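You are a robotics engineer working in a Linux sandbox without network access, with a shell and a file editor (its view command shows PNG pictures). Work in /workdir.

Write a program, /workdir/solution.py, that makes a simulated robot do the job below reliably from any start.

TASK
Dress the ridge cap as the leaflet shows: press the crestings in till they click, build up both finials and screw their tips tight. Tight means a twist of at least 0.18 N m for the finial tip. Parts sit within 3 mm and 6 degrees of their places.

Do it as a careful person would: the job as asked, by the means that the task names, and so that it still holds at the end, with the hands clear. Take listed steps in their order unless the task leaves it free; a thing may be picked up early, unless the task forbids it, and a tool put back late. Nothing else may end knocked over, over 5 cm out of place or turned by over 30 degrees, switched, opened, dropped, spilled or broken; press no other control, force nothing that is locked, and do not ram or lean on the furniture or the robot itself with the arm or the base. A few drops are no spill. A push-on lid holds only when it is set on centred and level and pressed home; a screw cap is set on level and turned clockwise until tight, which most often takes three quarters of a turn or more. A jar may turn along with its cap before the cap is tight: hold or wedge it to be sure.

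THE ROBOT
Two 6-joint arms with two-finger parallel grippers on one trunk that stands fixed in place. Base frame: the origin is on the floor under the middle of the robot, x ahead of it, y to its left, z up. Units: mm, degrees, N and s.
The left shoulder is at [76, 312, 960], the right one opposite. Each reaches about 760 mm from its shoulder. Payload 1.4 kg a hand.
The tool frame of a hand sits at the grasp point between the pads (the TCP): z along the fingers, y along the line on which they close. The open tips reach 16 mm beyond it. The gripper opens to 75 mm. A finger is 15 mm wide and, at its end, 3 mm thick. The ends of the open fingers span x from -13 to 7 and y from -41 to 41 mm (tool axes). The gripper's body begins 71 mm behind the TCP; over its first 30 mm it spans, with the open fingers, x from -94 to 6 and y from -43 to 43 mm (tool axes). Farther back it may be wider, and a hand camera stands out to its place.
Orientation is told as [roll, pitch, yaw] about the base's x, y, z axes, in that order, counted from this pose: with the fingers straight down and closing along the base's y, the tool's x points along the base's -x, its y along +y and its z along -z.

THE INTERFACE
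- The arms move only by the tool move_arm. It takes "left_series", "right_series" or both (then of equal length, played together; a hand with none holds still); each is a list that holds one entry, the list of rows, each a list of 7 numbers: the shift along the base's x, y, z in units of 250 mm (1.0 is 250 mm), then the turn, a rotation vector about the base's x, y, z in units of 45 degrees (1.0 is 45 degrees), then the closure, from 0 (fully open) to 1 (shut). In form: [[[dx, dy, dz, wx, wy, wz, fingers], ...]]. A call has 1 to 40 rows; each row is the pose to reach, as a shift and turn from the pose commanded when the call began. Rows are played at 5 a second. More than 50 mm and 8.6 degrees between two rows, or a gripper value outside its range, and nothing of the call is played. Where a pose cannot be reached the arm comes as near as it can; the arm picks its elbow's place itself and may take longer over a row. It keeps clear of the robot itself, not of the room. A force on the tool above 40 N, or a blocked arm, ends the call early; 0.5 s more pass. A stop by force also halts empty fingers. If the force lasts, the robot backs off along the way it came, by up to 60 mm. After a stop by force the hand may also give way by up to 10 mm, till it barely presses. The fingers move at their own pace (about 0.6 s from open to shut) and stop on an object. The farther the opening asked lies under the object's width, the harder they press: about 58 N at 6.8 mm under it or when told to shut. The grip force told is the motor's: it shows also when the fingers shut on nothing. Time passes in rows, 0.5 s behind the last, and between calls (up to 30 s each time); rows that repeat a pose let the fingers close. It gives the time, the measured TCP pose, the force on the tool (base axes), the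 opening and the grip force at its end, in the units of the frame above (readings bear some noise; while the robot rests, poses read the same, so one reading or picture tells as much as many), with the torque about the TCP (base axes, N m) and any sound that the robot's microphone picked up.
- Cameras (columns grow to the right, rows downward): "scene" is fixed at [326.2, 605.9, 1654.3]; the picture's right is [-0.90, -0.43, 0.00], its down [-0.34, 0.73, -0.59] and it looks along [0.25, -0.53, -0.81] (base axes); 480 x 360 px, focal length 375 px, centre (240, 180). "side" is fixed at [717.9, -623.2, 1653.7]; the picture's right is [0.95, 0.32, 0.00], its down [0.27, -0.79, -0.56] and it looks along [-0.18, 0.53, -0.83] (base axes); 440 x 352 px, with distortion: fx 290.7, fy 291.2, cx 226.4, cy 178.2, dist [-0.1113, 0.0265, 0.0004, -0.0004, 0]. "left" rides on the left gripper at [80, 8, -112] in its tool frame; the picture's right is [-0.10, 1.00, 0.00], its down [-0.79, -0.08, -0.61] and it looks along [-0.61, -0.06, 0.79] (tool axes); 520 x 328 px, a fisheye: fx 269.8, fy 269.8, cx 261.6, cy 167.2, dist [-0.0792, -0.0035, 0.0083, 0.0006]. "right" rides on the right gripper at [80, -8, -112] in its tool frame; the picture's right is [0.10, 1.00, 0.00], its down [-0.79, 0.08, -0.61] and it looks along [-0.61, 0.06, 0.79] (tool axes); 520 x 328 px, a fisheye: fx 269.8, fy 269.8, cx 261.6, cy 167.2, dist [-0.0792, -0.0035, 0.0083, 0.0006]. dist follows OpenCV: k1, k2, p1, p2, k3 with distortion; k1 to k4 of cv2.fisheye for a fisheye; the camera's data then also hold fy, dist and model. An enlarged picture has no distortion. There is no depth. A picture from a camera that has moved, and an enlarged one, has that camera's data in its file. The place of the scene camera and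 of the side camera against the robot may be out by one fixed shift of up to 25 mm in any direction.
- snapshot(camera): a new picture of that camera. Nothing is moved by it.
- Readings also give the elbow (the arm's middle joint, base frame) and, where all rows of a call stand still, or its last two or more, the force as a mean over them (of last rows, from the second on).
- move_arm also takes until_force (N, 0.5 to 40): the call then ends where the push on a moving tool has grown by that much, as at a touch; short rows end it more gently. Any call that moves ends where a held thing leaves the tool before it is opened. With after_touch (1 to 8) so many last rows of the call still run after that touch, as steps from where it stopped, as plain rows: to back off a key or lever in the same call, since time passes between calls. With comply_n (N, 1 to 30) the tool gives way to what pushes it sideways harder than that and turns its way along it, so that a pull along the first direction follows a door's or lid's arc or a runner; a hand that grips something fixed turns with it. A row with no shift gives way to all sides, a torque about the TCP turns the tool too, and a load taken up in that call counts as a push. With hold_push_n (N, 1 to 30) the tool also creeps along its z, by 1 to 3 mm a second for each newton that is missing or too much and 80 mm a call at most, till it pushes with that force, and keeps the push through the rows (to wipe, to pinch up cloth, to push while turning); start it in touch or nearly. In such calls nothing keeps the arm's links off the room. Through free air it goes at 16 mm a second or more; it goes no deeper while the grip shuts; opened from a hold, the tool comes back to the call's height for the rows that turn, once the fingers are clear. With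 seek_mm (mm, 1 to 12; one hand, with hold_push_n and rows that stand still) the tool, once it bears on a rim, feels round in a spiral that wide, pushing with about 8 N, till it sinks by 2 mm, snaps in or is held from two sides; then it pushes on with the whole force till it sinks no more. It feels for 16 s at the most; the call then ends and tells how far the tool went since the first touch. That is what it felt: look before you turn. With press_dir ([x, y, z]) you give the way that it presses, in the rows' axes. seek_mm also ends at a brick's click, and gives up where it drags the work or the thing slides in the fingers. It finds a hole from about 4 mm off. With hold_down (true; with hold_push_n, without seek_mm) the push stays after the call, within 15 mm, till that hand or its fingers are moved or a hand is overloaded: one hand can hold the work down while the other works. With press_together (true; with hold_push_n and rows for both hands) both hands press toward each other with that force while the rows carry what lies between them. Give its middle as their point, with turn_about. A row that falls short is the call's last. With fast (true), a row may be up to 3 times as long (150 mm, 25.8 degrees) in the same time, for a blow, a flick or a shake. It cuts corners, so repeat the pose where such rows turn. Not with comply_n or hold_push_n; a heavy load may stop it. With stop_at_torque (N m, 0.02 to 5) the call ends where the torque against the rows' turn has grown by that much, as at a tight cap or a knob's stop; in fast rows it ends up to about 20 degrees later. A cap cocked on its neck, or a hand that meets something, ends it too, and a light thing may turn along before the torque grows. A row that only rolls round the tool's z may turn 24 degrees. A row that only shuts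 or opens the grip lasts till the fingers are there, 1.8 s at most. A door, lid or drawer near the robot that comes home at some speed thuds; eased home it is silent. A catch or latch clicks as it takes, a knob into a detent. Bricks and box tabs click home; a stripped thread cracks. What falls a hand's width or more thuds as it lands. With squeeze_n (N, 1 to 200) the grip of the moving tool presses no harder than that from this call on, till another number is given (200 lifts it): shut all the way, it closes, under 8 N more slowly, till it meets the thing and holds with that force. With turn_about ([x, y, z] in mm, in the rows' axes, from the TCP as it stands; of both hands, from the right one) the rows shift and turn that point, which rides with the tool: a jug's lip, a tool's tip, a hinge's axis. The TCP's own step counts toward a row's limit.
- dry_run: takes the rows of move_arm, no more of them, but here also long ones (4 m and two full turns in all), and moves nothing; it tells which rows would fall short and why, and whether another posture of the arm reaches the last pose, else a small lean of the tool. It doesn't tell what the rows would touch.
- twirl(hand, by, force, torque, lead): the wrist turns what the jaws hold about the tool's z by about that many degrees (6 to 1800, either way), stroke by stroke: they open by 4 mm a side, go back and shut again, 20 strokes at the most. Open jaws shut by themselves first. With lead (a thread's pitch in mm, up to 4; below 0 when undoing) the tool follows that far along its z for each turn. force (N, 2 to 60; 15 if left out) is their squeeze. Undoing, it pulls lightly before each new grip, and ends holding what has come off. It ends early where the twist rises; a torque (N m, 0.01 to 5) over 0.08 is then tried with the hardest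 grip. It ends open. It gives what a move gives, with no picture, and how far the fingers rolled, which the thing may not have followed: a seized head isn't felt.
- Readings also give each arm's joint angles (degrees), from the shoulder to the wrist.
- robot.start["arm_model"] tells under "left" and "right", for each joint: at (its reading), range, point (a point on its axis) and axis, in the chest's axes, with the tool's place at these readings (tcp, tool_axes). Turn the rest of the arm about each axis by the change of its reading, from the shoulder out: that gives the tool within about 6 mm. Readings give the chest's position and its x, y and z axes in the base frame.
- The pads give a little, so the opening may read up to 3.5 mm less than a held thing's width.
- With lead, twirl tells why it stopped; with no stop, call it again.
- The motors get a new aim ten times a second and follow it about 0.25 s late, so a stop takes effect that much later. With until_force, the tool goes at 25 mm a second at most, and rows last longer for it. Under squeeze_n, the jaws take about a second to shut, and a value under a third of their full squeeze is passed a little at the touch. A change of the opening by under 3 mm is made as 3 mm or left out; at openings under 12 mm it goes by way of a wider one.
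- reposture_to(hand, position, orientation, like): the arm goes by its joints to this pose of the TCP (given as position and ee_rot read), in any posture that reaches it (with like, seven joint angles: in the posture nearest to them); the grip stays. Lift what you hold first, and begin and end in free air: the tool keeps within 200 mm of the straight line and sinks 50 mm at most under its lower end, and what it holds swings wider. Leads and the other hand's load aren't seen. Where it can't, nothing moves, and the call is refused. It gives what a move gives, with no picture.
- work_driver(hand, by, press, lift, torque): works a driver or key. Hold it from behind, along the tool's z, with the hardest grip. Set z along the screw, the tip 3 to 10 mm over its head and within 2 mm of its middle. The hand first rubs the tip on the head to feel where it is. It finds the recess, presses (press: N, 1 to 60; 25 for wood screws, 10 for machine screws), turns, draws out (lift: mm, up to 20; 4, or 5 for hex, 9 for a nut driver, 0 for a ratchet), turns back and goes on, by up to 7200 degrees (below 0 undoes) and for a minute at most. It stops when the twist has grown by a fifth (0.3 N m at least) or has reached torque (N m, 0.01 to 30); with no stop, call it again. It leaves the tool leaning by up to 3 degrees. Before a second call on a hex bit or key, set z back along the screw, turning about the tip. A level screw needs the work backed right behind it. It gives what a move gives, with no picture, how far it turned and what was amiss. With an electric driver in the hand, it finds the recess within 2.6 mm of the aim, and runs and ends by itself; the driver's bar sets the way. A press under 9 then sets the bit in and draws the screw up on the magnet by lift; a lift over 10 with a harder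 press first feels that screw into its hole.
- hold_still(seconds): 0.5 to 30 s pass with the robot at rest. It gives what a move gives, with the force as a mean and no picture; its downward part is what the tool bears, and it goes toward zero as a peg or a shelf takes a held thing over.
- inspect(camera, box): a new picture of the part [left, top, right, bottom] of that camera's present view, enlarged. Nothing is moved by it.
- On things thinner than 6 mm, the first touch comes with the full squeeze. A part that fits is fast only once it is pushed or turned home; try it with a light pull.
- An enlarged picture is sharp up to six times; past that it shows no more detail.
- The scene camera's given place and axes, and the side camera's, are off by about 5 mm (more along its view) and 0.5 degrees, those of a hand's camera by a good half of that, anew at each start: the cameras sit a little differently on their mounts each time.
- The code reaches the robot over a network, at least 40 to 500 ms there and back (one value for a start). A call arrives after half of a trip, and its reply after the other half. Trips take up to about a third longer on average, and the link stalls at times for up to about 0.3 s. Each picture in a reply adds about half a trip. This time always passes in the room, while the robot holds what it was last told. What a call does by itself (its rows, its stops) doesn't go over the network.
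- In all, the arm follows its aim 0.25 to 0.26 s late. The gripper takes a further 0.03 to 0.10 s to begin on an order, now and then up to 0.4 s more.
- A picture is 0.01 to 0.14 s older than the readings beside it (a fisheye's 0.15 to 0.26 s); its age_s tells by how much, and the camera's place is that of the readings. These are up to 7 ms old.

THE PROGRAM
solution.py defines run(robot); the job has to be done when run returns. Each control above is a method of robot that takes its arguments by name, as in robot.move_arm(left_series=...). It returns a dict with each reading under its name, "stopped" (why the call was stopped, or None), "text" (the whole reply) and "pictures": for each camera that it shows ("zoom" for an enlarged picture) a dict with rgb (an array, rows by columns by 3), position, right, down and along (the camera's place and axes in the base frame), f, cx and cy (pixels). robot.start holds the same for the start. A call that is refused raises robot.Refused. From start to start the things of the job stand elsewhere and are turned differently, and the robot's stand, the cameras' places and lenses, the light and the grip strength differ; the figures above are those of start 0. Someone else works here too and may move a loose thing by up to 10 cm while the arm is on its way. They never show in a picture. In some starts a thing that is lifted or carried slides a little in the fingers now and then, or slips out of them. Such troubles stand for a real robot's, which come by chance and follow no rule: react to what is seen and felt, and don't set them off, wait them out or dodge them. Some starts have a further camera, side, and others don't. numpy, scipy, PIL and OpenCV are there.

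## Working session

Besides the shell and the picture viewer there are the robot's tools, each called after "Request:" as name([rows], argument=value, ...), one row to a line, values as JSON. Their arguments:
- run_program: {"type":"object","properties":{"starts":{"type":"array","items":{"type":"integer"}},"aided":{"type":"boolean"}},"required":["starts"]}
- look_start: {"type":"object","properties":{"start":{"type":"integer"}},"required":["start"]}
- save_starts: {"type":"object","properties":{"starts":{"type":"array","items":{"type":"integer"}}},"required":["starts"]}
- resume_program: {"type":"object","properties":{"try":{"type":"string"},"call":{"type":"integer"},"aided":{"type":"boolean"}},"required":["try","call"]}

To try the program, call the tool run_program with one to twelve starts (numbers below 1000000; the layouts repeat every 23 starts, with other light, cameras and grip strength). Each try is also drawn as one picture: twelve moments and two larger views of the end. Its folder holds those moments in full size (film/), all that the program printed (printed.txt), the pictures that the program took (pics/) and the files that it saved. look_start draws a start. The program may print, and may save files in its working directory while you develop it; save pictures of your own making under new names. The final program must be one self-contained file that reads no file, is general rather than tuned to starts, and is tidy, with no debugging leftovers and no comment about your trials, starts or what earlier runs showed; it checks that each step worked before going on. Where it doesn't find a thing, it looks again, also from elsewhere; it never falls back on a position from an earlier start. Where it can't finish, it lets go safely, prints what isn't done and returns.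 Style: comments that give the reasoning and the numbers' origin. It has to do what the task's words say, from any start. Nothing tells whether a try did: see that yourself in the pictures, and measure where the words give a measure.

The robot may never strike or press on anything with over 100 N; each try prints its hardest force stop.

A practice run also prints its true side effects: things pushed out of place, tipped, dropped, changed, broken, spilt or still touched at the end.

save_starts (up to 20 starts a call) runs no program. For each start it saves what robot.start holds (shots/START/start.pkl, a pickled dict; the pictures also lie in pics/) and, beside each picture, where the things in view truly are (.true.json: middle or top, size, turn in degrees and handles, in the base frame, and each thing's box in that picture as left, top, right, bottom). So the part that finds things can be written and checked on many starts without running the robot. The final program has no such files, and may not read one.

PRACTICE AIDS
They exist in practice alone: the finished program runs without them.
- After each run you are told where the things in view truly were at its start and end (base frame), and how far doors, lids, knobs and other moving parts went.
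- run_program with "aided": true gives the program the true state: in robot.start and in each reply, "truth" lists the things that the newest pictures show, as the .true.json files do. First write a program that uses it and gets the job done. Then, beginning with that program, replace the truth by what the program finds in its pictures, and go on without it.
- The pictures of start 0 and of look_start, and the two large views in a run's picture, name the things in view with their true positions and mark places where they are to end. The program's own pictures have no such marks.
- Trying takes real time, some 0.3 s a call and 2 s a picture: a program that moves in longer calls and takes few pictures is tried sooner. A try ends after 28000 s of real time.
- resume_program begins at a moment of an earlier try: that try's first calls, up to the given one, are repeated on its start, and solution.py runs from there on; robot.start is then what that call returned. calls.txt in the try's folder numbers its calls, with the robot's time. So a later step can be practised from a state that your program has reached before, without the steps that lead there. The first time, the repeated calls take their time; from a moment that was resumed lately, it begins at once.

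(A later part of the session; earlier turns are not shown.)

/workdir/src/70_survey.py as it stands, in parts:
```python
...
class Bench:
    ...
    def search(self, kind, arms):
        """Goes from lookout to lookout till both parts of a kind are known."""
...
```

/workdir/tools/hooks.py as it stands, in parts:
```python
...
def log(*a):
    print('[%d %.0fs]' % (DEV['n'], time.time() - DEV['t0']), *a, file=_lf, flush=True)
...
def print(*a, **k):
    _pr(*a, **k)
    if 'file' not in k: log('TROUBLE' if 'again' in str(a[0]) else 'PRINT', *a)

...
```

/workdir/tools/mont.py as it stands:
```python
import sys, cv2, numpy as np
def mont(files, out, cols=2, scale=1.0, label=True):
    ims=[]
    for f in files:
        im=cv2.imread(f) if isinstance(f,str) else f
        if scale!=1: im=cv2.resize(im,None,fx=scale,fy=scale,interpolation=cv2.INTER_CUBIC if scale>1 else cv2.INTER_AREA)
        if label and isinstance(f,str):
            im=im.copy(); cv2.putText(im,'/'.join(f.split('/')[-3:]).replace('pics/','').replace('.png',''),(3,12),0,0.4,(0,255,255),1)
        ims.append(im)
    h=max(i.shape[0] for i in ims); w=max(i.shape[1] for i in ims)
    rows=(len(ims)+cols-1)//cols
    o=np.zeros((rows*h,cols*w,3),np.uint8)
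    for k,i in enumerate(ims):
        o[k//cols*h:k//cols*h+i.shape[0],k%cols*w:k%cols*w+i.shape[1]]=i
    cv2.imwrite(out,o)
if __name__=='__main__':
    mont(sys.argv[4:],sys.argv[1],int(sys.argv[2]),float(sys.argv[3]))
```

```bash
cd /workdir && for s in 7 23 24 26 27 29 30 31 32 33 34; do W=190 ./E 043_start$s/ "TROUBLE|Error|thud|left the tool|RAKED|SETDOWN|force|crack" 20; done 2>&1 | grep -v "heard': 'snap'"
```

```text
== runs/043_start7/calls.txt
grep: runs/043_start7/calls.txt/log.txt: Not a directory
== runs/043_start7/ck_clover-1.pkl
grep: runs/043_start7/ck_clover-1.pkl/log.txt: Not a directory
== runs/043_start7/ck_clover1.pkl
grep: runs/043_start7/ck_clover1.pkl/log.txt: Not a directory
== runs/043_start7/ck_collar-1.pkl
grep: runs/043_start7/ck_collar-1.pkl/log.txt: Not a directory
== runs/043_start7/ck_collar1.pkl
grep: runs/043_start7/ck_collar1.pkl/log.txt: Not a directory
== runs/043_start7/ck_globe-1.pkl
grep: runs/043_start7/ck_globe-1.pkl/log.txt: Not a directory
== runs/043_start7/ck_globe1.pkl
grep: runs/043_start7/ck_globe1.pkl/log.txt: Not a directory
== runs/043_start7/ck_hood-1.pkl
grep: runs/043_start7/ck_hood-1.pkl/log.txt: Not a directory
== runs/043_start7/ck_hood1.pkl
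grep: runs/043_start7/ck_hood1.pkl/log.txt: Not a directory
== runs/043_start7/ck_lily-1.pkl
grep: runs/043_start7/ck_lily-1.pkl/log.txt: Not a directory
== runs/043_start7/ck_lily1.pkl
grep: runs/043_start7/ck_lily1.pkl/log.txt: Not a directory
== runs/043_start7/ck_pedestal-1.pkl
grep: runs/043_start7/ck_pedestal-1.pkl/log.txt: Not a directory
== runs/043_start7/ck_pedestal1.pkl
grep: runs/043_start7/ck_pedestal1.pkl/log.txt: Not a directory
== runs/043_start7/ck_ring-1.pkl
grep: runs/043_start7/ck_ring-1.pkl/log.txt: Not a directory
== runs/043_start7/ck_ring1.pkl
grep: runs/043_start7/ck_ring1.pkl/log.txt: Not a directory
== runs/043_start7/ck_survey.pkl
grep: runs/043_start7/ck_survey.pkl/log.txt: Not a directory
== runs/043_start7/ck_tip-1.pkl
grep: runs/043_start7/ck_tip-1.pkl/log.txt: Not a directory
== runs/043_start7/ck_tip1.pkl
grep: runs/043_start7/ck_tip1.pkl/log.txt: Not a directory
== runs/043_start7/ck_trouble669.pkl
grep: runs/043_start7/ck_trouble669.pkl/log.txt: Not a directory
== runs/043_start7/ck_washer-1.pkl
grep: runs/043_start7/ck_washer-1.pkl/log.txt: Not a directory
== runs/043_start7/ck_washer1.pkl
grep: runs/043_start7/ck_washer1.pkl/log.txt: Not a directory
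== runs/043_start7/film
grep: runs/043_start7/film/log.txt: No such file or directory
== runs/043_start7/film.png
grep: runs/043_start7/film.png/log.txt: Not a directory
== runs/043_start7/log.txt
grep: runs/043_start7/log.txt/log.txt: Not a directory
== runs/043_start7/looks.pkl
grep: runs/043_start7/looks.pkl/log.txt: Not a directory
== runs/043_start7/moves.pkl
grep: runs/043_start7/moves.pkl/log.txt: Not a directory
== runs/043_start7/o0004.jpg
grep: runs/043_start7/o0004.jpg/log.txt: Not a directory
== runs/043_start7/o0005.jpg
grep: runs/043_start7/o0005.jpg/log.txt: Not a directory
== runs/043_start7/o0006.jpg
grep: runs/043_start7/o0006.jpg/log.txt: Not a directory
== runs/043_start7/o0007.jpg
grep: runs/043_start7/o0007.jpg/log.txt: Not a directory
== runs/043_start7/o0009.jpg
grep: runs/043_start7/o0009.jpg/log.txt: Not a directory
== runs/043_start7/o0010.jpg
grep: runs/043_start7/o0010.jpg/log.txt: Not a directory
== runs/043_start7/o0012.jpg
grep: runs/043_start7/o0012.jpg/log.txt: Not a directory
== runs/043_start7/o0013.jpg
grep: runs/043_start7/o0013.jpg/log.txt: Not a directory
== runs/043_start7/o0014.jpg
grep: runs/043_start7/o0014.jpg/log.txt: Not a directory
== runs/043_start7/o0015.jpg
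grep: runs/043_start7/o0015.jpg/log.txt: Not a directory
== runs/043_start7/o0016.jpg
grep: runs/043_start7/o0016.jpg/log.txt: Not a directory
== runs/043_start7/o0017.jpg
grep: runs/043_start7/o0017.jpg/log.txt: Not a directory
== runs/043_start7/o0020.jpg
grep: runs/043_start7/o0020.jpg/log.txt: Not a directory
== runs/043_start7/o0021.jpg
grep: runs/043_start7/o0021.jpg/log.txt: Not a directory
== runs/043_start7/o0023.jpg
grep: runs/043_start7/o0023.jpg/log.txt: Not a directory
== runs/043_start7/o0026.jpg
grep: runs/043_start7/o0026.jpg/log.txt: Not a directory
== runs/043_start7/o0030.jpg
grep: runs/043_start7/o0030.jpg/log.txt: Not a directory
== runs/043_start7/o0031.jpg
grep: runs/043_start7/o0031.jpg/log.txt: Not a directory
== runs/043_start7/o0036.jpg
grep: runs/043_start7/o0036.jpg/log.txt: Not a directory
== runs/043_start7/o0037.jpg
grep: runs/043_start7/o0037.jpg/log.txt: Not a directory
== runs/043_start7/o0038.jpg
grep: runs/043_start7/o0038.jpg/log.txt: Not a directory
== runs/043_start7/o0039.jpg
grep: runs/043_start7/o0039.jpg/log.txt: Not a directory
== runs/043_start7/o0040.jpg
grep: runs/043_start7/o0040.jpg/log.txt: Not a directory
== runs/043_start7/o0041.jpg
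grep: runs/043_start7/o0041.jpg/log.txt: Not a directory
== runs/043_start7/o0042.jpg
grep: runs/043_start7/o0042.jpg/log.txt: Not a directory
== runs/043_start7/o0043.jpg
grep: runs/043_start7/o0043.jpg/log.txt: Not a directory
== runs/043_start7/o0044.jpg
grep: runs/043_start7/o0044.jpg/log.txt: Not a directory
== runs/043_start7/o0045.jpg
grep: runs/043_start7/o0045.jpg/log.txt: Not a directory
== runs/043_start7/o0046.jpg
grep: runs/043_start7/o0046.jpg/log.txt: Not a directory
== runs/043_start7/o0047.jpg
grep: runs/043_start7/o0047.jpg/log.txt: Not a directory
== runs/043_start7/o0050.jpg
grep: runs/043_start7/o0050.jpg/log.txt: Not a directory
== runs/043_start7/o0053.jpg
grep: runs/043_start7/o0053.jpg/log.txt: Not a directory
== runs/043_start7/o0056.jpg
grep: runs/043_start7/o0056.jpg/log.txt: Not a directory
== runs/043_start7/o0062.jpg
grep: runs/043_start7/o0062.jpg/log.txt: Not a directory
== runs/043_start7/o0063.jpg
grep: runs/043_start7/o0063.jpg/log.txt: Not a directory
== runs/043_start7/o0066.jpg
grep: runs/043_start7/o0066.jpg/log.txt: Not a directory
== runs/043_start7/o0067.jpg
grep: runs/043_start7/o0067.jpg/log.txt: Not a directory
== runs/043_start7/o0073.jpg
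grep: runs/043_start7/o0073.jpg/log.txt: Not a directory
== runs/043_start7/o0074.jpg
grep: runs/043_start7/o0074.jpg/log.txt: Not a directory
== runs/043_start7/o0082.jpg
grep: runs/043_start7/o0082.jpg/log.txt: Not a directory
== runs/043_start7/o0083.jpg
grep: runs/043_start7/o0083.jpg/log.txt: Not a directory
== runs/043_start7/o0088.jpg
grep: runs/043_start7/o0088.jpg/log.txt: Not a directory
== runs/043_start7/o0089.jpg
grep: runs/043_start7/o0089.jpg/log.txt: Not a directory
== runs/043_start7/o0092.jpg
grep: runs/043_start7/o0092.jpg/log.txt: Not a directory
== runs/043_start7/o0093.jpg
grep: runs/043_start7/o0093.jpg/log.txt: Not a directory
== runs/043_start7/o0101.jpg
grep: runs/043_start7/o0101.jpg/log.txt: Not a directory
== runs/043_start7/o0102.jpg
grep: runs/043_start7/o0102.jpg/log.txt: Not a directory
== runs/043_start7/o0108.jpg
grep: runs/043_start7/o0108.jpg/log.txt: Not a directory
== runs/043_start7/o0109.jpg
grep: runs/043_start7/o0109.jpg/log.txt: Not a directory
== runs/043_start7/o0112.jpg
grep: runs/043_start7/o0112.jpg/log.txt: Not a directory
== runs/043_start7/o0113.jpg
grep: runs/043_start7/o0113.jpg/log.txt: Not a directory
== runs/043_start7/o0117.jpg
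grep: runs/043_start7/o0117.jpg/log.txt: Not a directory
== runs/043_start7/o0118.jpg
grep: runs/043_start7/o0118.jpg/log.txt: Not a directory
== runs/043_start7/o0127.jpg
grep: runs/043_start7/o0127.jpg/log.txt: Not a directory
== runs/043_start7/o0128.jpg
grep: runs/043_start7/o0128.jpg/log.txt: Not a directory
== runs/043_start7/o0133.jpg
grep: runs/043_start7/o0133.jpg/log.txt: Not a directory
== runs/043_start7/o0134.jpg
grep: runs/043_start7/o0134.jpg/log.txt: Not a directory
== runs/043_start7/o0137.jpg
grep: runs/043_start7/o0137.jpg/log.txt: Not a directory
== runs/043_start7/o0138.jpg
grep: runs/043_start7/o0138.jpg/log.txt: Not a directory
== runs/043_start7/o0149.jpg
grep: runs/043_start7/o0149.jpg/log.txt: Not a directory
== runs/043_start7/o0150.jpg
grep: runs/043_start7/o0150.jpg/log.txt: Not a directory
== runs/043_start7/o0157.jpg
grep: runs/043_start7/o0157.jpg/log.txt: Not a directory
== runs/043_start7/o0158.jpg
grep: runs/043_start7/o0158.jpg/log.txt: Not a directory
== runs/043_start7/o0161.jpg
grep: runs/043_start7/o0161.jpg/log.txt: Not a directory
== runs/043_start7/o0162.jpg
grep: runs/043_start7/o0162.jpg/log.txt: Not a directory
== runs/043_start7/o0165.jpg
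grep: runs/043_start7/o0165.jpg/log.txt: Not a directory
== runs/043_start7/o0166.jpg
grep: runs/043_start7/o0166.jpg/log.txt: Not a directory
== runs/043_start7/o0173.jpg
grep: runs/043_start7/o0173.jpg/log.txt: Not a directory
== runs/043_start7/o0174.jpg
grep: runs/043_start7/o0174.jpg/log.txt: Not a directory
== runs/043_start7/o0179.jpg
grep: runs/043_start7/o0179.jpg/log.txt: Not a directory
== runs/043_start7/o0180.jpg
grep: runs/043_start7/o0180.jpg/log.txt: Not a directory
== runs/043_start7/o0183.jpg
grep: runs/043_start7/o0183.jpg/log.txt: Not a directory
== runs/043_start7/o0184.jpg
grep: runs/043_start7/o0184.jpg/log.txt: Not a directory
== runs/043_start7/o0190.jpg
grep: runs/043_start7/o0190.jpg/log.txt: Not a directory
== runs/043_start7/o0191.jpg
grep: runs/043_start7/o0191.jpg/log.txt: Not a directory
== runs/043_start7/o0195.jpg
grep: runs/043_start7/o0195.jpg/log.txt: Not a directory
== runs/043_start7/o0196.jpg
grep: runs/043_start7/o0196.jpg/log.txt: Not a directory
== runs/043_start7/o0205.jpg
grep: runs/043_start7/o0205.jpg/log.txt: Not a directory
== runs/043_start7/o0206.jpg
grep: runs/043_start7/o0206.jpg/log.txt: Not a directory
== runs/043_start7/o0212.jpg
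grep: runs/043_start7/o0212.jpg/log.txt: Not a directory
== runs/043_start7/o0213.jpg
grep: runs/043_start7/o0213.jpg/log.txt: Not a directory
== runs/043_start7/o0216.jpg
grep: runs/043_start7/o0216.jpg/log.txt: Not a directory
== runs/043_start7/o0217.jpg
grep: runs/043_start7/o0217.jpg/log.txt: Not a directory
== runs/043_start7/o0220.jpg
grep: runs/043_start7/o0220.jpg/log.txt: Not a directory
== runs/043_start7/o0221.jpg
grep: runs/043_start7/o0221.jpg/log.txt: Not a directory
== runs/043_start7/o0229.jpg
grep: runs/043_start7/o0229.jpg/log.txt: Not a directory
== runs/043_start7/o0230.jpg
grep: runs/043_start7/o0230.jpg/log.txt: Not a directory
== runs/043_start7/o0237.jpg
grep: runs/043_start7/o0237.jpg/log.txt: Not a directory
== runs/043_start7/o0238.jpg
grep: runs/043_start7/o0238.jpg/log.txt: Not a directory
== runs/043_start7/o0241.jpg
grep: runs/043_start7/o0241.jpg/log.txt: Not a directory
== runs/043_start7/o0242.jpg
grep: runs/043_start7/o0242.jpg/log.txt: Not a directory
== runs/043_start7/o0246.jpg
grep: runs/043_start7/o0246.jpg/log.txt: Not a directory
== runs/043_start7/o0247.jpg
grep: runs/043_start7/o0247.jpg/log.txt: Not a directory
== runs/043_start7/o0250.jpg
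grep: runs/043_start7/o0250.jpg/log.txt: Not a directory
== runs/043_start7/o0251.jpg
grep: runs/043_start7/o0251.jpg/log.txt: Not a directory
== runs/043_start7/o0261.jpg
grep: runs/043_start7/o0261.jpg/log.txt: Not a directory
== runs/043_start7/o0262.jpg
grep: runs/043_start7/o0262.jpg/log.txt: Not a directory
== runs/043_start7/o0268.jpg
grep: runs/043_start7/o0268.jpg/log.txt: Not a directory
== runs/043_start7/o0269.jpg
grep: runs/043_start7/o0269.jpg/log.txt: Not a directory
== runs/043_start7/o0272.jpg
grep: runs/043_start7/o0272.jpg/log.txt: Not a directory
== runs/043_start7/o0273.jpg
grep: runs/043_start7/o0273.jpg/log.txt: Not a directory
== runs/043_start7/o0278.jpg
grep: runs/043_start7/o0278.jpg/log.txt: Not a directory
== runs/043_start7/o0279.jpg
grep: runs/043_start7/o0279.jpg/log.txt: Not a directory
== runs/043_start7/o0284.jpg
grep: runs/043_start7/o0284.jpg/log.txt: Not a directory
== runs/043_start7/o0285.jpg
grep: runs/043_start7/o0285.jpg/log.txt: Not a directory
== runs/043_start7/o0290.jpg
grep: runs/043_start7/o0290.jpg/log.txt: Not a directory
== runs/043_start7/o0291.jpg
grep: runs/043_start7/o0291.jpg/log.txt: Not a directory
== runs/043_start7/o0294.jpg
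grep: runs/043_start7/o0294.jpg/log.txt: Not a directory
== runs/043_start7/o0295.jpg
grep: runs/043_start7/o0295.jpg/log.txt: Not a directory
== runs/043_start7/o0298.jpg
grep: runs/043_start7/o0298.jpg/log.txt: Not a directory
== runs/043_start7/o0299.jpg
grep: runs/043_start7/o0299.jpg/log.txt: Not a directory
== runs/043_start7/o0309.jpg
grep: runs/043_start7/o0309.jpg/log.txt: Not a directory
== runs/043_start7/o0310.jpg
grep: runs/043_start7/o0310.jpg/log.txt: Not a directory
== runs/043_start7/o0316.jpg
grep: runs/043_start7/o0316.jpg/log.txt: Not a directory
== runs/043_start7/o0317.jpg
grep: runs/043_start7/o0317.jpg/log.txt: Not a directory
== runs/043_start7/o0320.jpg
grep: runs/043_start7/o0320.jpg/log.txt: Not a directory
== runs/043_start7/o0321.jpg
grep: runs/043_start7/o0321.jpg/log.txt: Not a directory
== runs/043_start7/o0324.jpg
grep: runs/043_start7/o0324.jpg/log.txt: Not a directory
== runs/043_start7/o0325.jpg
grep: runs/043_start7/o0325.jpg/log.txt: Not a directory
== runs/043_start7/o0336.jpg
grep: runs/043_start7/o0336.jpg/log.txt: Not a directory
== runs/043_start7/o0337.jpg
grep: runs/043_start7/o0337.jpg/log.txt: Not a directory
== runs/043_start7/o0342.jpg
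grep: runs/043_start7/o0342.jpg/log.txt: Not a directory
== runs/043_start7/o0343.jpg
grep: runs/043_start7/o0343.jpg/log.txt: Not a directory
== runs/043_start7/o0346.jpg
grep: runs/043_start7/o0346.jpg/log.txt: Not a directory
== runs/043_start7/o0347.jpg
grep: runs/043_start7/o0347.jpg/log.txt: Not a directory
== runs/043_start7/o0350.jpg
grep: runs/043_start7/o0350.jpg/log.txt: Not a directory
== runs/043_start7/o0351.jpg
grep: runs/043_start7/o0351.jpg/log.txt: Not a directory
== runs/043_start7/o0360.jpg
grep: runs/043_start7/o0360.jpg/log.txt: Not a directory
== runs/043_start7/o0361.jpg
grep: runs/043_start7/o0361.jpg/log.txt: Not a directory
== runs/043_start7/o0367.jpg
grep: runs/043_start7/o0367.jpg/log.txt: Not a directory
== runs/043_start7/o0368.jpg
grep: runs/043_start7/o0368.jpg/log.txt: Not a directory
== runs/043_start7/o0371.jpg
grep: runs/043_start7/o0371.jpg/log.txt: Not a directory
== runs/043_start7/o0372.jpg
grep: runs/043_start7/o0372.jpg/log.txt: Not a directory
== runs/043_start7/o0376.jpg
grep: runs/043_start7/o0376.jpg/log.txt: Not a directory
== runs/043_start7/o0377.jpg
grep: runs/043_start7/o0377.jpg/log.txt: Not a directory
== runs/043_start7/o0385.jpg
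grep: runs/043_start7/o0385.jpg/log.txt: Not a directory
== runs/043_start7/o0386.jpg
grep: runs/043_start7/o0386.jpg/log.txt: Not a directory
== runs/043_start7/o0391.jpg
grep: runs/043_start7/o0391.jpg/log.txt: Not a directory
== runs/043_start7/o0392.jpg
grep: runs/043_start7/o0392.jpg/log.txt: Not a directory
== runs/043_start7/o0395.jpg
grep: runs/043_start7/o0395.jpg/log.txt: Not a directory
== runs/043_start7/o0396.jpg
grep: runs/043_start7/o0396.jpg/log.txt: Not a directory
== runs/043_start7/o0399.jpg
grep: runs/043_start7/o0399.jpg/log.txt: Not a directory
== runs/043_start7/o0400.jpg
grep: runs/043_start7/o0400.jpg/log.txt: Not a directory
== runs/043_start7/o0404.jpg
grep: runs/043_start7/o0404.jpg/log.txt: Not a directory
== runs/043_start7/o0405.jpg
grep: runs/043_start7/o0405.jpg/log.txt: Not a directory
== runs/043_start7/o0411.jpg
grep: runs/043_start7/o0411.jpg/log.txt: Not a directory
== runs/043_start7/o0412.jpg
< truncated lines 346-9000 >
...g/log.txt: Not a directory
== runs/043_start34/o0594.jpg
grep: runs/043_start34/o0594.jpg/log.txt: Not a directory
== runs/043_start34/o0595.jpg
grep: runs/043_start34/o0595.jpg/log.txt: Not a directory
== runs/043_start34/o0603.jpg
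grep: runs/043_start34/o0603.jpg/log.txt: Not a directory
== runs/043_start34/o0604.jpg
grep: runs/043_start34/o0604.jpg/log.txt: Not a directory
== runs/043_start34/o0610.jpg
grep: runs/043_start34/o0610.jpg/log.txt: Not a directory
== runs/043_start34/o0611.jpg
grep: runs/043_start34/o0611.jpg/log.txt: Not a directory
== runs/043_start34/o0614.jpg
grep: runs/043_start34/o0614.jpg/log.txt: Not a directory
== runs/043_start34/o0615.jpg
grep: runs/043_start34/o0615.jpg/log.txt: Not a directory
== runs/043_start34/o0619.jpg
grep: runs/043_start34/o0619.jpg/log.txt: Not a directory
== runs/043_start34/o0620.jpg
grep: runs/043_start34/o0620.jpg/log.txt: Not a directory
== runs/043_start34/o0628.jpg
grep: runs/043_start34/o0628.jpg/log.txt: Not a directory
== runs/043_start34/o0629.jpg
grep: runs/043_start34/o0629.jpg/log.txt: Not a directory
== runs/043_start34/o0634.jpg
grep: runs/043_start34/o0634.jpg/log.txt: Not a directory
== runs/043_start34/o0635.jpg
grep: runs/043_start34/o0635.jpg/log.txt: Not a directory
== runs/043_start34/o0638.jpg
grep: runs/043_start34/o0638.jpg/log.txt: Not a directory
== runs/043_start34/o0639.jpg
grep: runs/043_start34/o0639.jpg/log.txt: Not a directory
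== runs/043_start34/o0643.jpg
grep: runs/043_start34/o0643.jpg/log.txt: Not a directory
== runs/043_start34/o0644.jpg
grep: runs/043_start34/o0644.jpg/log.txt: Not a directory
== runs/043_start34/o0651.jpg
grep: runs/043_start34/o0651.jpg/log.txt: Not a directory
== runs/043_start34/o0652.jpg
grep: runs/043_start34/o0652.jpg/log.txt: Not a directory
== runs/043_start34/o0658.jpg
grep: runs/043_start34/o0658.jpg/log.txt: Not a directory
== runs/043_start34/o0659.jpg
grep: runs/043_start34/o0659.jpg/log.txt: Not a directory
== runs/043_start34/o0662.jpg
grep: runs/043_start34/o0662.jpg/log.txt: Not a directory
== runs/043_start34/o0663.jpg
grep: runs/043_start34/o0663.jpg/log.txt: Not a directory
== runs/043_start34/o0666.jpg
grep: runs/043_start34/o0666.jpg/log.txt: Not a directory
== runs/043_start34/o0667.jpg
grep: runs/043_start34/o0667.jpg/log.txt: Not a directory
== runs/043_start34/o0676.jpg
grep: runs/043_start34/o0676.jpg/log.txt: Not a directory
== runs/043_start34/o0677.jpg
grep: runs/043_start34/o0677.jpg/log.txt: Not a directory
== runs/043_start34/o0682.jpg
grep: runs/043_start34/o0682.jpg/log.txt: Not a directory
== runs/043_start34/o0683.jpg
grep: runs/043_start34/o0683.jpg/log.txt: Not a directory
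== runs/043_start34/o0686.jpg
grep: runs/043_start34/o0686.jpg/log.txt: Not a directory
== runs/043_start34/o0687.jpg
grep: runs/043_start34/o0687.jpg/log.txt: Not a directory
== runs/043_start34/o0695.jpg
grep: runs/043_start34/o0695.jpg/log.txt: Not a directory
== runs/043_start34/o0696.jpg
grep: runs/043_start34/o0696.jpg/log.txt: Not a directory
== runs/043_start34/o0702.jpg
grep: runs/043_start34/o0702.jpg/log.txt: Not a directory
== runs/043_start34/o0703.jpg
grep: runs/043_start34/o0703.jpg/log.txt: Not a directory
== runs/043_start34/o0706.jpg
grep: runs/043_start34/o0706.jpg/log.txt: Not a directory
== runs/043_start34/o0707.jpg
grep: runs/043_start34/o0707.jpg/log.txt: Not a directory
== runs/043_start34/o0714.jpg
grep: runs/043_start34/o0714.jpg/log.txt: Not a directory
== runs/043_start34/o0715.jpg
grep: runs/043_start34/o0715.jpg/log.txt: Not a directory
== runs/043_start34/o0723.jpg
grep: runs/043_start34/o0723.jpg/log.txt: Not a directory
== runs/043_start34/o0724.jpg
grep: runs/043_start34/o0724.jpg/log.txt: Not a directory
== runs/043_start34/o0729.jpg
grep: runs/043_start34/o0729.jpg/log.txt: Not a directory
== runs/043_start34/o0730.jpg
grep: runs/043_start34/o0730.jpg/log.txt: Not a directory
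== runs/043_start34/o0733.jpg
grep: runs/043_start34/o0733.jpg/log.txt: Not a directory
== runs/043_start34/o0734.jpg
grep: runs/043_start34/o0734.jpg/log.txt: Not a directory
== runs/043_start34/o0739.jpg
grep: runs/043_start34/o0739.jpg/log.txt: Not a directory
== runs/043_start34/o0740.jpg
grep: runs/043_start34/o0740.jpg/log.txt: Not a directory
== runs/043_start34/o0746.jpg
grep: runs/043_start34/o0746.jpg/log.txt: Not a directory
== runs/043_start34/o0747.jpg
grep: runs/043_start34/o0747.jpg/log.txt: Not a directory
== runs/043_start34/o0753.jpg
grep: runs/043_start34/o0753.jpg/log.txt: Not a directory
== runs/043_start34/o0754.jpg
grep: runs/043_start34/o0754.jpg/log.txt: Not a directory
== runs/043_start34/o0762.jpg
grep: runs/043_start34/o0762.jpg/log.txt: Not a directory
== runs/043_start34/o0763.jpg
grep: runs/043_start34/o0763.jpg/log.txt: Not a directory
== runs/043_start34/o0769.jpg
grep: runs/043_start34/o0769.jpg/log.txt: Not a directory
== runs/043_start34/o0770.jpg
grep: runs/043_start34/o0770.jpg/log.txt: Not a directory
== runs/043_start34/o0773.jpg
grep: runs/043_start34/o0773.jpg/log.txt: Not a directory
== runs/043_start34/o0774.jpg
grep: runs/043_start34/o0774.jpg/log.txt: Not a directory
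== runs/043_start34/o0786.jpg
grep: runs/043_start34/o0786.jpg/log.txt: Not a directory
== runs/043_start34/o0787.jpg
grep: runs/043_start34/o0787.jpg/log.txt: Not a directory
== runs/043_start34/o0793.jpg
grep: runs/043_start34/o0793.jpg/log.txt: Not a directory
== runs/043_start34/o0794.jpg
grep: runs/043_start34/o0794.jpg/log.txt: Not a directory
== runs/043_start34/o0799.jpg
grep: runs/043_start34/o0799.jpg/log.txt: Not a directory
== runs/043_start34/o0800.jpg
grep: runs/043_start34/o0800.jpg/log.txt: Not a directory
== runs/043_start34/o0803.jpg
grep: runs/043_start34/o0803.jpg/log.txt: Not a directory
== runs/043_start34/o0804.jpg
grep: runs/043_start34/o0804.jpg/log.txt: Not a directory
== runs/043_start34/o0811.jpg
grep: runs/043_start34/o0811.jpg/log.txt: Not a directory
== runs/043_start34/o0812.jpg
grep: runs/043_start34/o0812.jpg/log.txt: Not a directory
== runs/043_start34/o0818.jpg
grep: runs/043_start34/o0818.jpg/log.txt: Not a directory
== runs/043_start34/o0819.jpg
grep: runs/043_start34/o0819.jpg/log.txt: Not a directory
== runs/043_start34/o0822.jpg
grep: runs/043_start34/o0822.jpg/log.txt: Not a directory
== runs/043_start34/o0823.jpg
grep: runs/043_start34/o0823.jpg/log.txt: Not a directory
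== runs/043_start34/o0828.jpg
grep: runs/043_start34/o0828.jpg/log.txt: Not a directory
== runs/043_start34/o0829.jpg
grep: runs/043_start34/o0829.jpg/log.txt: Not a directory
== runs/043_start34/o0835.jpg
grep: runs/043_start34/o0835.jpg/log.txt: Not a directory
== runs/043_start34/o0836.jpg
grep: runs/043_start34/o0836.jpg/log.txt: Not a directory
== runs/043_start34/o0841.jpg
grep: runs/043_start34/o0841.jpg/log.txt: Not a directory
== runs/043_start34/o0842.jpg
grep: runs/043_start34/o0842.jpg/log.txt: Not a directory
== runs/043_start34/o0845.jpg
grep: runs/043_start34/o0845.jpg/log.txt: Not a directory
== runs/043_start34/o0846.jpg
grep: runs/043_start34/o0846.jpg/log.txt: Not a directory
== runs/043_start34/o0849.jpg
grep: runs/043_start34/o0849.jpg/log.txt: Not a directory
== runs/043_start34/o0850.jpg
grep: runs/043_start34/o0850.jpg/log.txt: Not a directory
== runs/043_start34/o0857.jpg
grep: runs/043_start34/o0857.jpg/log.txt: Not a directory
== runs/043_start34/o0858.jpg
grep: runs/043_start34/o0858.jpg/log.txt: Not a directory
== runs/043_start34/o0864.jpg
grep: runs/043_start34/o0864.jpg/log.txt: Not a directory
== runs/043_start34/o0865.jpg
grep: runs/043_start34/o0865.jpg/log.txt: Not a directory
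== runs/043_start34/o0868.jpg
grep: runs/043_start34/o0868.jpg/log.txt: Not a directory
== runs/043_start34/o0869.jpg
grep: runs/043_start34/o0869.jpg/log.txt: Not a directory
== runs/043_start34/o0872.jpg
grep: runs/043_start34/o0872.jpg/log.txt: Not a directory
== runs/043_start34/o0873.jpg
grep: runs/043_start34/o0873.jpg/log.txt: Not a directory
== runs/043_start34/o0878.jpg
grep: runs/043_start34/o0878.jpg/log.txt: Not a directory
== runs/043_start34/o0879.jpg
grep: runs/043_start34/o0879.jpg/log.txt: Not a directory
== runs/043_start34/o0884.jpg
grep: runs/043_start34/o0884.jpg/log.txt: Not a directory
== runs/043_start34/o0885.jpg
grep: runs/043_start34/o0885.jpg/log.txt: Not a directory
== runs/043_start34/o0888.jpg
grep: runs/043_start34/o0888.jpg/log.txt: Not a directory
== runs/043_start34/o0889.jpg
grep: runs/043_start34/o0889.jpg/log.txt: Not a directory
== runs/043_start34/o0892.jpg
grep: runs/043_start34/o0892.jpg/log.txt: Not a directory
== runs/043_start34/o0893.jpg
grep: runs/043_start34/o0893.jpg/log.txt: Not a directory
== runs/043_start34/o0901.jpg
grep: runs/043_start34/o0901.jpg/log.txt: Not a directory
== runs/043_start34/o0902.jpg
grep: runs/043_start34/o0902.jpg/log.txt: Not a directory
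== runs/043_start34/o0908.jpg
grep: runs/043_start34/o0908.jpg/log.txt: Not a directory
== runs/043_start34/o0909.jpg
grep: runs/043_start34/o0909.jpg/log.txt: Not a directory
== runs/043_start34/o0912.jpg
grep: runs/043_start34/o0912.jpg/log.txt: Not a directory
== runs/043_start34/o0913.jpg
grep: runs/043_start34/o0913.jpg/log.txt: Not a directory
== runs/043_start34/o0916.jpg
grep: runs/043_start34/o0916.jpg/log.txt: Not a directory
== runs/043_start34/o0917.jpg
grep: runs/043_start34/o0917.jpg/log.txt: Not a directory
== runs/043_start34/o0927.jpg
grep: runs/043_start34/o0927.jpg/log.txt: Not a directory
== runs/043_start34/o0928.jpg
grep: runs/043_start34/o0928.jpg/log.txt: Not a directory
== runs/043_start34/o0933.jpg
grep: runs/043_start34/o0933.jpg/log.txt: Not a directory
== runs/043_start34/o0934.jpg
grep: runs/043_start34/o0934.jpg/log.txt: Not a directory
== runs/043_start34/o0937.jpg
grep: runs/043_start34/o0937.jpg/log.txt: Not a directory
== runs/043_start34/o0938.jpg
grep: runs/043_start34/o0938.jpg/log.txt: Not a directory
== runs/043_start34/o0944.jpg
grep: runs/043_start34/o0944.jpg/log.txt: Not a directory
== runs/043_start34/o0945.jpg
grep: runs/043_start34/o0945.jpg/log.txt: Not a directory
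== runs/043_start34/o0954.jpg
grep: runs/043_start34/o0954.jpg/log.txt: Not a directory
== runs/043_start34/o0955.jpg
grep: runs/043_start34/o0955.jpg/log.txt: Not a directory
== runs/043_start34/o0970.jpg
grep: runs/043_start34/o0970.jpg/log.txt: Not a directory
== runs/043_start34/o0971.jpg
grep: runs/043_start34/o0971.jpg/log.txt: Not a directory
== runs/043_start34/o0986.jpg
grep: runs/043_start34/o0986.jpg/log.txt: Not a directory
== runs/043_start34/o0987.jpg
grep: runs/043_start34/o0987.jpg/log.txt: Not a directory
== runs/043_start34/o1004.jpg
grep: runs/043_start34/o1004.jpg/log.txt: Not a directory
== runs/043_start34/o1005.jpg
grep: runs/043_start34/o1005.jpg/log.txt: Not a directory
== runs/043_start34/o1019.jpg
grep: runs/043_start34/o1019.jpg/log.txt: Not a directory
== runs/043_start34/o1020.jpg
grep: runs/043_start34/o1020.jpg/log.txt: Not a directory
== runs/043_start34/o1038.jpg
grep: runs/043_start34/o1038.jpg/log.txt: Not a directory
== runs/043_start34/o1039.jpg
grep: runs/043_start34/o1039.jpg/log.txt: Not a directory
== runs/043_start34/o1055.jpg
grep: runs/043_start34/o1055.jpg/log.txt: Not a directory
== runs/043_start34/o1056.jpg
grep: runs/043_start34/o1056.jpg/log.txt: Not a directory
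== runs/043_start34/o1071.jpg
grep: runs/043_start34/o1071.jpg/log.txt: Not a directory
== runs/043_start34/o1072.jpg
grep: runs/043_start34/o1072.jpg/log.txt: Not a directory
== runs/043_start34/o1081.jpg
grep: runs/043_start34/o1081.jpg/log.txt: Not a directory
== runs/043_start34/o1082.jpg
grep: runs/043_start34/o1082.jpg/log.txt: Not a directory
== runs/043_start34/o1085.jpg
grep: runs/043_start34/o1085.jpg/log.txt: Not a directory
== runs/043_start34/o1086.jpg
grep: runs/043_start34/o1086.jpg/log.txt: Not a directory
== runs/043_start34/o1093.jpg
grep: runs/043_start34/o1093.jpg/log.txt: Not a directory
== runs/043_start34/o1094.jpg
grep: runs/043_start34/o1094.jpg/log.txt: Not a directory
== runs/043_start34/o1097.jpg
grep: runs/043_start34/o1097.jpg/log.txt: Not a directory
== runs/043_start34/o1098.jpg
grep: runs/043_start34/o1098.jpg/log.txt: Not a directory
== runs/043_start34/o1101.jpg
grep: runs/043_start34/o1101.jpg/log.txt: Not a directory
== runs/043_start34/o1102.jpg
grep: runs/043_start34/o1102.jpg/log.txt: Not a directory
== runs/043_start34/o1108.jpg
grep: runs/043_start34/o1108.jpg/log.txt: Not a directory
== runs/043_start34/o1109.jpg
grep: runs/043_start34/o1109.jpg/log.txt: Not a directory
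== runs/043_start34/o1114.jpg
grep: runs/043_start34/o1114.jpg/log.txt: Not a directory
== runs/043_start34/o1115.jpg
grep: runs/043_start34/o1115.jpg/log.txt: Not a directory
== runs/043_start34/o1118.jpg
grep: runs/043_start34/o1118.jpg/log.txt: Not a directory
== runs/043_start34/o1119.jpg
grep: runs/043_start34/o1119.jpg/log.txt: Not a directory
== runs/043_start34/o1124.jpg
grep: runs/043_start34/o1124.jpg/log.txt: Not a directory
== runs/043_start34/o1125.jpg
grep: runs/043_start34/o1125.jpg/log.txt: Not a directory
== runs/043_start34/o1134.jpg
grep: runs/043_start34/o1134.jpg/log.txt: Not a directory
== runs/043_start34/o1135.jpg
grep: runs/043_start34/o1135.jpg/log.txt: Not a directory
== runs/043_start34/o1155.jpg
grep: runs/043_start34/o1155.jpg/log.txt: Not a directory
== runs/043_start34/o1156.jpg
grep: runs/043_start34/o1156.jpg/log.txt: Not a directory
== runs/043_start34/o1173.jpg
grep: runs/043_start34/o1173.jpg/log.txt: Not a directory
== runs/043_start34/o1174.jpg
grep: runs/043_start34/o1174.jpg/log.txt: Not a directory
== runs/043_start34/o1191.jpg
grep: runs/043_start34/o1191.jpg/log.txt: Not a directory
== runs/043_start34/o1192.jpg
grep: runs/043_start34/o1192.jpg/log.txt: Not a directory
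== runs/043_start34/o1210.jpg
grep: runs/043_start34/o1210.jpg/log.txt: Not a directory
== runs/043_start34/o1211.jpg
grep: runs/043_start34/o1211.jpg/log.txt: Not a directory
== runs/043_start34/o1226.jpg
grep: runs/043_start34/o1226.jpg/log.txt: Not a directory
== runs/043_start34/o1227.jpg
grep: runs/043_start34/o1227.jpg/log.txt: Not a directory
== runs/043_start34/o1244.jpg
grep: runs/043_start34/o1244.jpg/log.txt: Not a directory
== runs/043_start34/o1245.jpg
grep: runs/043_start34/o1245.jpg/log.txt: Not a directory
== runs/043_start34/o1263.jpg
grep: runs/043_start34/o1263.jpg/log.txt: Not a directory
== runs/043_start34/o1264.jpg
grep: runs/043_start34/o1264.jpg/log.txt: Not a directory
== runs/043_start34/o1267.jpg
grep: runs/043_start34/o1267.jpg/log.txt: Not a directory
== runs/043_start34/o1268.jpg
grep: runs/043_start34/o1268.jpg/log.txt: Not a directory
== runs/043_start34/pics
grep: runs/043_start34/pics/log.txt: No such file or directory
== runs/043_start34/printed.txt
grep: runs/043_start34/printed.txt/log.txt: Not a directory
== runs/043_start34/solution.py
grep: runs/043_start34/solution.py/log.txt: Not a directory
== runs/043_start34/start.pkl
grep: runs/043_start34/start.pkl/log.txt: Not a directory
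```

```bash
cd /workdir && cat > E <<'E'
#!/bin/sh
# events of a run: E 034_start1 [pattern] [max lines]   (034 alone: all its starts)
cd /workdir; D=runs/$1; [ -d $D ] || D=$(ls -d runs/$1_start*)
for d in $D; do echo "== $d"; grep -E "${2:-TROUBLE|Error|thud}" $d/log.txt | sed 's/TRUE//; s/  */ /g; s/\.0\b//g; s/; the commanded pose is now the measured one//' | cut -c1-${W:-150} | head -${3:-30}; done 2>&1 | head -120
E
W=150 ./E 043 "TROUBLE|Error|thud|left the tool|RAKED|crack" 6 | grep -v "== .*2[36]"; sed 's/  */ /g' runs/043_start25/log.txt | head -32 | cut -c1-170
```

```text
== runs/043_start24
[834 1365s] TROUBLE Trying again: the collar isn't where it was.
== runs/043_start25
[179 330s] TROUBLE Trying again: the lily isn't where it was.
[254 441s] TROUBLE Trying again: the lily doesn't click.
[324 524s] TROUBLE Trying again: the lily doesn't click.
[394 612s] TROUBLE Trying again: the lily doesn't click.
[441 672s] TROUBLE Trying again: the lily doesn't click.
== runs/043_start27
[609 914s] RAKED [ 763.15 -444.97 739.74] -55.6028808309543 [775, -452, 767] yaw -54 tilt 0 z [740, 794] err [-3.21 -5.09 -0.25]
== runs/043_start29
[638 1027s] TROUBLE Trying again: the washer isn't in the hand.
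[834 1337s] TROUBLE Trying again: the globe isn't where it was.
== runs/043_start30
== runs/043_start31
[421 622s] TROUBLE Trying again: the hood isn't where it was.
== runs/043_start32
[451 655s] RAKED [ 764.1 -409.51 740. ] -104.11689505521531 [761, -428, 767] yaw -104 tilt 0 z [740, 794] err [-0.42 4.16 0.08]
== runs/043_start33
== runs/043_start34
== runs/043_start7
[669 994s] EXTRA {'stopped in row 7 (left hand)': 'the held thing left the tool'}
[669 994s] TROUBLE Trying again: the globe isn't in the hand.
[1 1s] sync left True
[4 4s] fit l [4] d [0. 0. 0.] [-0. 0. 0.] f1:0.83/84 f-1:0.89/81
[6 5s] fit l [4, 5, 6] d [0. 0. 0.] [-0. 0. 0.] f1:0.88/289 f-1:0.85/298
[7 7s] fit l [7] d [-6.01 -3.38 18.25] [-1.89 -0.89 -1.55] ridge:0.62/367
[8 8s] fit l [8] d [ 0.34 -0.03 0.02] [ 0.01 -0.1 -0.02] ridge:0.62/367
[9 10s] ident None [719. 292. 765.]
[10 12s] fit l [10] d [ 1.79 -0.71 -3.34] [-0.23 -0.39 0.19] pedestal:0.57/213
[10 12s] ident ('pedestal', array([543., 131., 740.]), '0.57') [534. 132. 765.]
[11 15s] fit l [11] d [ 1.36 0.32 -1.48] [-0.25 -0.02 -0.18] globe:0.76/82
[11 15s] ident ('globe', array([543., 359., 741.]), '0.76') [541. 353. 765.]
[12 17s] ident None [475. 1. 765.]
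[13 19s] ident None [491. 72. 765.]
[14 22s] ident None [492. 391. 765.]
[15 25s] fit l [15] d [ 0.16 0.13 -0.06] [ 0.01 -0.05 -0.13] clover:0.56/142
[15 25s] ident ('clover', array([ 498., -102., 760.]), '0.56') [ 508. -118. 765.]
[16 27s] fit l [16] d [ 0.12 0.07 -0.04] [ 0.01 -0.04 -0.05] collar:0.64/103
[16 27s] ident ('collar', array([536., 295., 740.]), '0.64') [526. 287. 765.]
[17 30s] ident None [ 463. -242. 765.]
[18 33s] fit l [18] d [ 0.08 -0.03 -0.11] [ 0. -0.06 -0.08] ring:0.79/41
[18 33s] ident ('ring', array([ 480., -171., 760.]), '0.79') [ 485. -184. 765.]
[21 37s] fit l [21] d [ 1.34 -1.15 3.31] [ 0.14 -0.43 0.55] ridge:0.47/305 pedestal:0.71/47 globe:0.91/30 clover:0.64/66 collar:0.75/26 ring:0.66/38
[22 40s] ident None [483. 82. 765.]
[23 45s] fit l [23] d [-0.11 -0.09 -0.34] [-0.02 -0.06 0.02] washer:0.88/124
[23 45s] ident ('washer', array([443., 252., 740.]), '0.88') [433. 246. 765.]
[24 49s] ident None [477. 9. 765.]
[25 53s] ident None [488. 377. 765.]
[26 56s] ident None [469. 161. 765.]
[27 58s] ident None [751. 269. 765.]
[30 62s] fit l [30] d [3.66 4.87 0.1 ] [ 1.21 -0.42 0.46] ridge:0.53/234 pedestal:0.47/38 globe:0.34/33 clover:0.56/43 collar:0.27/28 ring:0.39/26 washer:0.45/35
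[30 62s] fit l [30] d [-0.02 0.59 0.09] [ 0.02 -0.04 0.02] globe:0.84/33
[30 62s] fit l [30] d [-0.06 0.49 0.07] [ 0.01 -0.02 0.04] collar:0.65/28
[30 62s] fit l [30] d [-0.11 0.03 0.03] [ 0.01 -0.01 -0.04] ring:0.67/26
```

```bash
cd /workdir && ls runs/043_start25/o00[0-1]*; python3 tools/mont.py v/m.png 2 0.55 $(ls runs/043_start25/o00[0-1]* | sed -n '1p;4,6p')
```

```text
runs/043_start25/o0004.jpg
runs/043_start25/o0005.jpg
runs/043_start25/o0006.jpg
runs/043_start25/o0007.jpg
runs/043_start25/o0008.jpg
runs/043_start25/o0010.jpg
runs/043_start25/o0011.jpg
runs/043_start25/o0015.jpg
runs/043_start25/o0016.jpg
runs/043_start25/o0018.jpg
```

View /workdir/v/m.png

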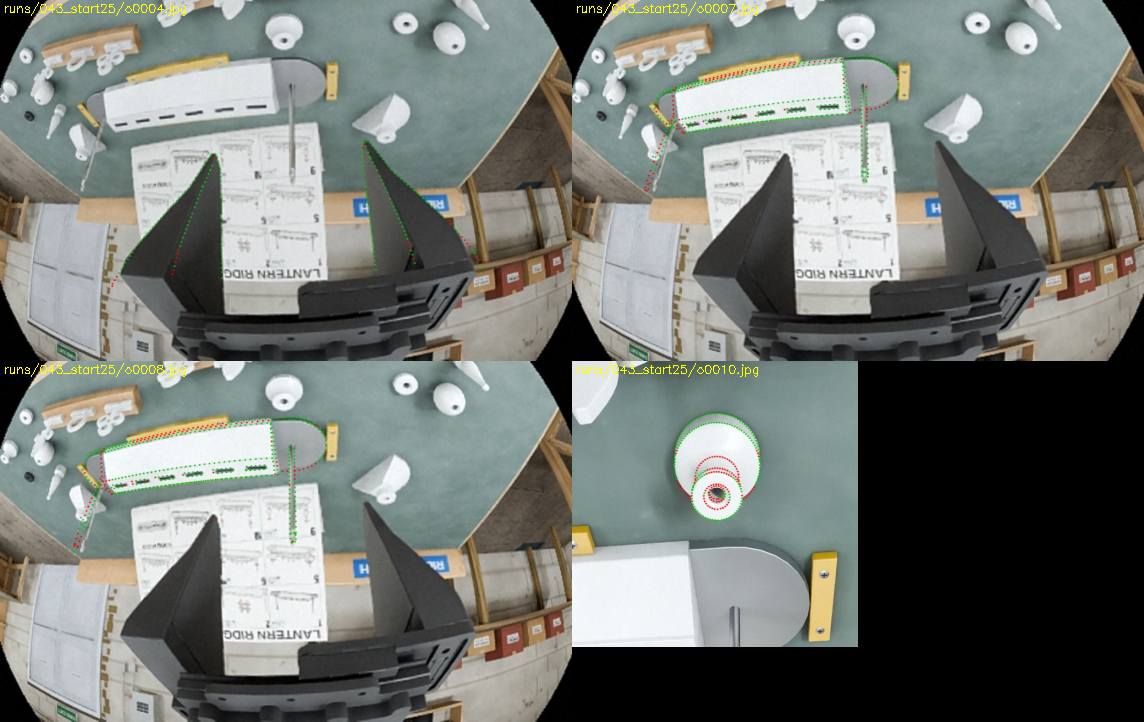

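```bash
cd /workdir && python3 - <<'E'
import re,glob,numpy as np
for f in sorted(glob.glob('runs/04[2-3]*/log.txt')+glob.glob('runs/033*/log.txt')):
    q={'l':[],'r':[]}; after=[]; s=False; none=0; lined=[]; last=None
    for l in open(f):
        m=re.search(r'fit (\w) \[\d+\].* ridge:(\S+)/(\d+)',l)
        if m:
            last=float(m[2])
            if not s: q[m[1]].append(float(m[2]))
            elif int(m[3])>100: after.append(float(m[2]))
        if 'ident None' in l and not s: none+=1
        if 'LINED' in l: lined.append(last)
        if 'SURVEYED' in l: s=True; miss=l.split('missing')[1].strip()
    print(f[5:16],'L',*q['l'],'R',*q['r'],'none',none,miss[:22],'later',np.percentile(after or [0],[0,5,50]).round(2),'lined',np.percentile(lined or [0],[0,50]).round(2))
E
```

```text
Traceback (most recent call last):
  File "<stdin>", line 13, in <module>
NameError: name 'miss' is not defined
```

```bash
cd /workdir && cat > /tmp/q.py <<'E'
import re,glob,sys,numpy as np
for f in sorted(sum([glob.glob('/workdir/runs/%s*/log.txt'%a) for a in sys.argv[1:]],[])):
    q={'l':[],'r':[]}; after=[]; s=False; none=0; lined=[]; last=None; miss=''
    for l in open(f):
        m=re.search(r'fit (\w) \[\d+\].* ridge:(\S+)/(\d+)',l)
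        if m:
            last=float(m[2])
            if not s: q[m[1]].append(m[2][2:])
            elif int(m[3])>100: after.append(float(m[2]))
        if 'ident None' in l and not s: none+=1
        if 'LINED' in l: lined.append(last)
        if 'SURVEYED' in l: s=True; miss=l.split('missing')[1].strip()
    print(f.split('/')[3].replace('_start','/'),'L',*q['l'],'R',*q['r'],'none',none,miss[:12],'later',np.percentile(after or [0],[0,5,50]).round(2),'lined',np.percentile(lined or [0],[0,50]).round(2))
E
python3 /tmp/q.py 042 043
```

```text
042/10 L 65 66 68 66 71 R 65 69 71 78 none 5 [] later [0.2  0.44 0.72] lined [0.44 0.7 ]
042/11 L 68 70 66 66 68 R 69 67 68 73 none 7 [] later [0.26 0.54 0.71] lined [0.26 0.71]
042/28 L 65 66 66 64 69 R 68 70 72 78 none 4 [] later [0.37 0.5  0.71] lined [0.48 0.74]
042/6 L 68 69 69 66 75 R 68 74 70 79 none 2 [] later [0.23 0.51 0.74] lined [0.23 0.76]
042/7 L 67 66 69 71 75 R 69 69 67 77 none 5 [] later [0.17 0.51 0.72] lined [0.17 0.63]
042/8 L 60 60 57 58 64 R 72 73 71 77 none 10 [] later [0.2  0.45 0.68] lined [0.3  0.73]
043/23 L 64 62 71 65 76 R 67 66 69 77 none 15 [] later [0.14 0.5  0.69] lined [0.17 0.57]
043/24 L 68 67 68 61 71 R 69 73 69 80 none 1 [] later [0.32 0.44 0.72] lined [0.34 0.76]
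043/25 L 62 62 47 53 61 R 42 42 54 47 none 35 ['hood', 'wa later [0.01 0.07 0.5 ] lined [0.16 0.18]
043/26 L 67 67 71 68 76 R 72 71 63 77 none 6 [] later [0.07 0.46 0.74] lined [0.43 0.75]
043/27 L 70 69 70 62 69 R 73 70 68 77 none 16 ['hood'] later [0.17 0.49 0.73] lined [0.17 0.75]
043/29 L 70 72 75 69 76 R 70 73 72 79 none 5 [] later [0.07 0.5  0.71] lined [0.28 0.71]
043/30 L 66 71 74 74 79 R 67 69 67 79 none 4 [] later [0.23 0.52 0.73] lined [0.26 0.76]
043/31 L 62 62 59 60 59 R 63 75 67 77 none 15 [] later [0.16 0.48 0.69] lined [0.5  0.72]
043/32 L 72 71 74 69 78 R 71 73 68 82 none 10 [] later [0.3  0.49 0.74] lined [0.47 0.76]
043/33 L 65 67 68 66 62 R 58 64 67 75 none 2 [] later [0.09 0.34 0.68] lined [0.25 0.64]
043/34 L 71 72 73 72 71 R 77 74 70 80 none 4 [] later [0.54 0.59 0.76] lined [0.6  0.83]
043/7 L 62 63 72 75 77 R 68 72 70 79 none 4 [] later [0.33 0.49 0.72] lined [0.33 0.73]
```

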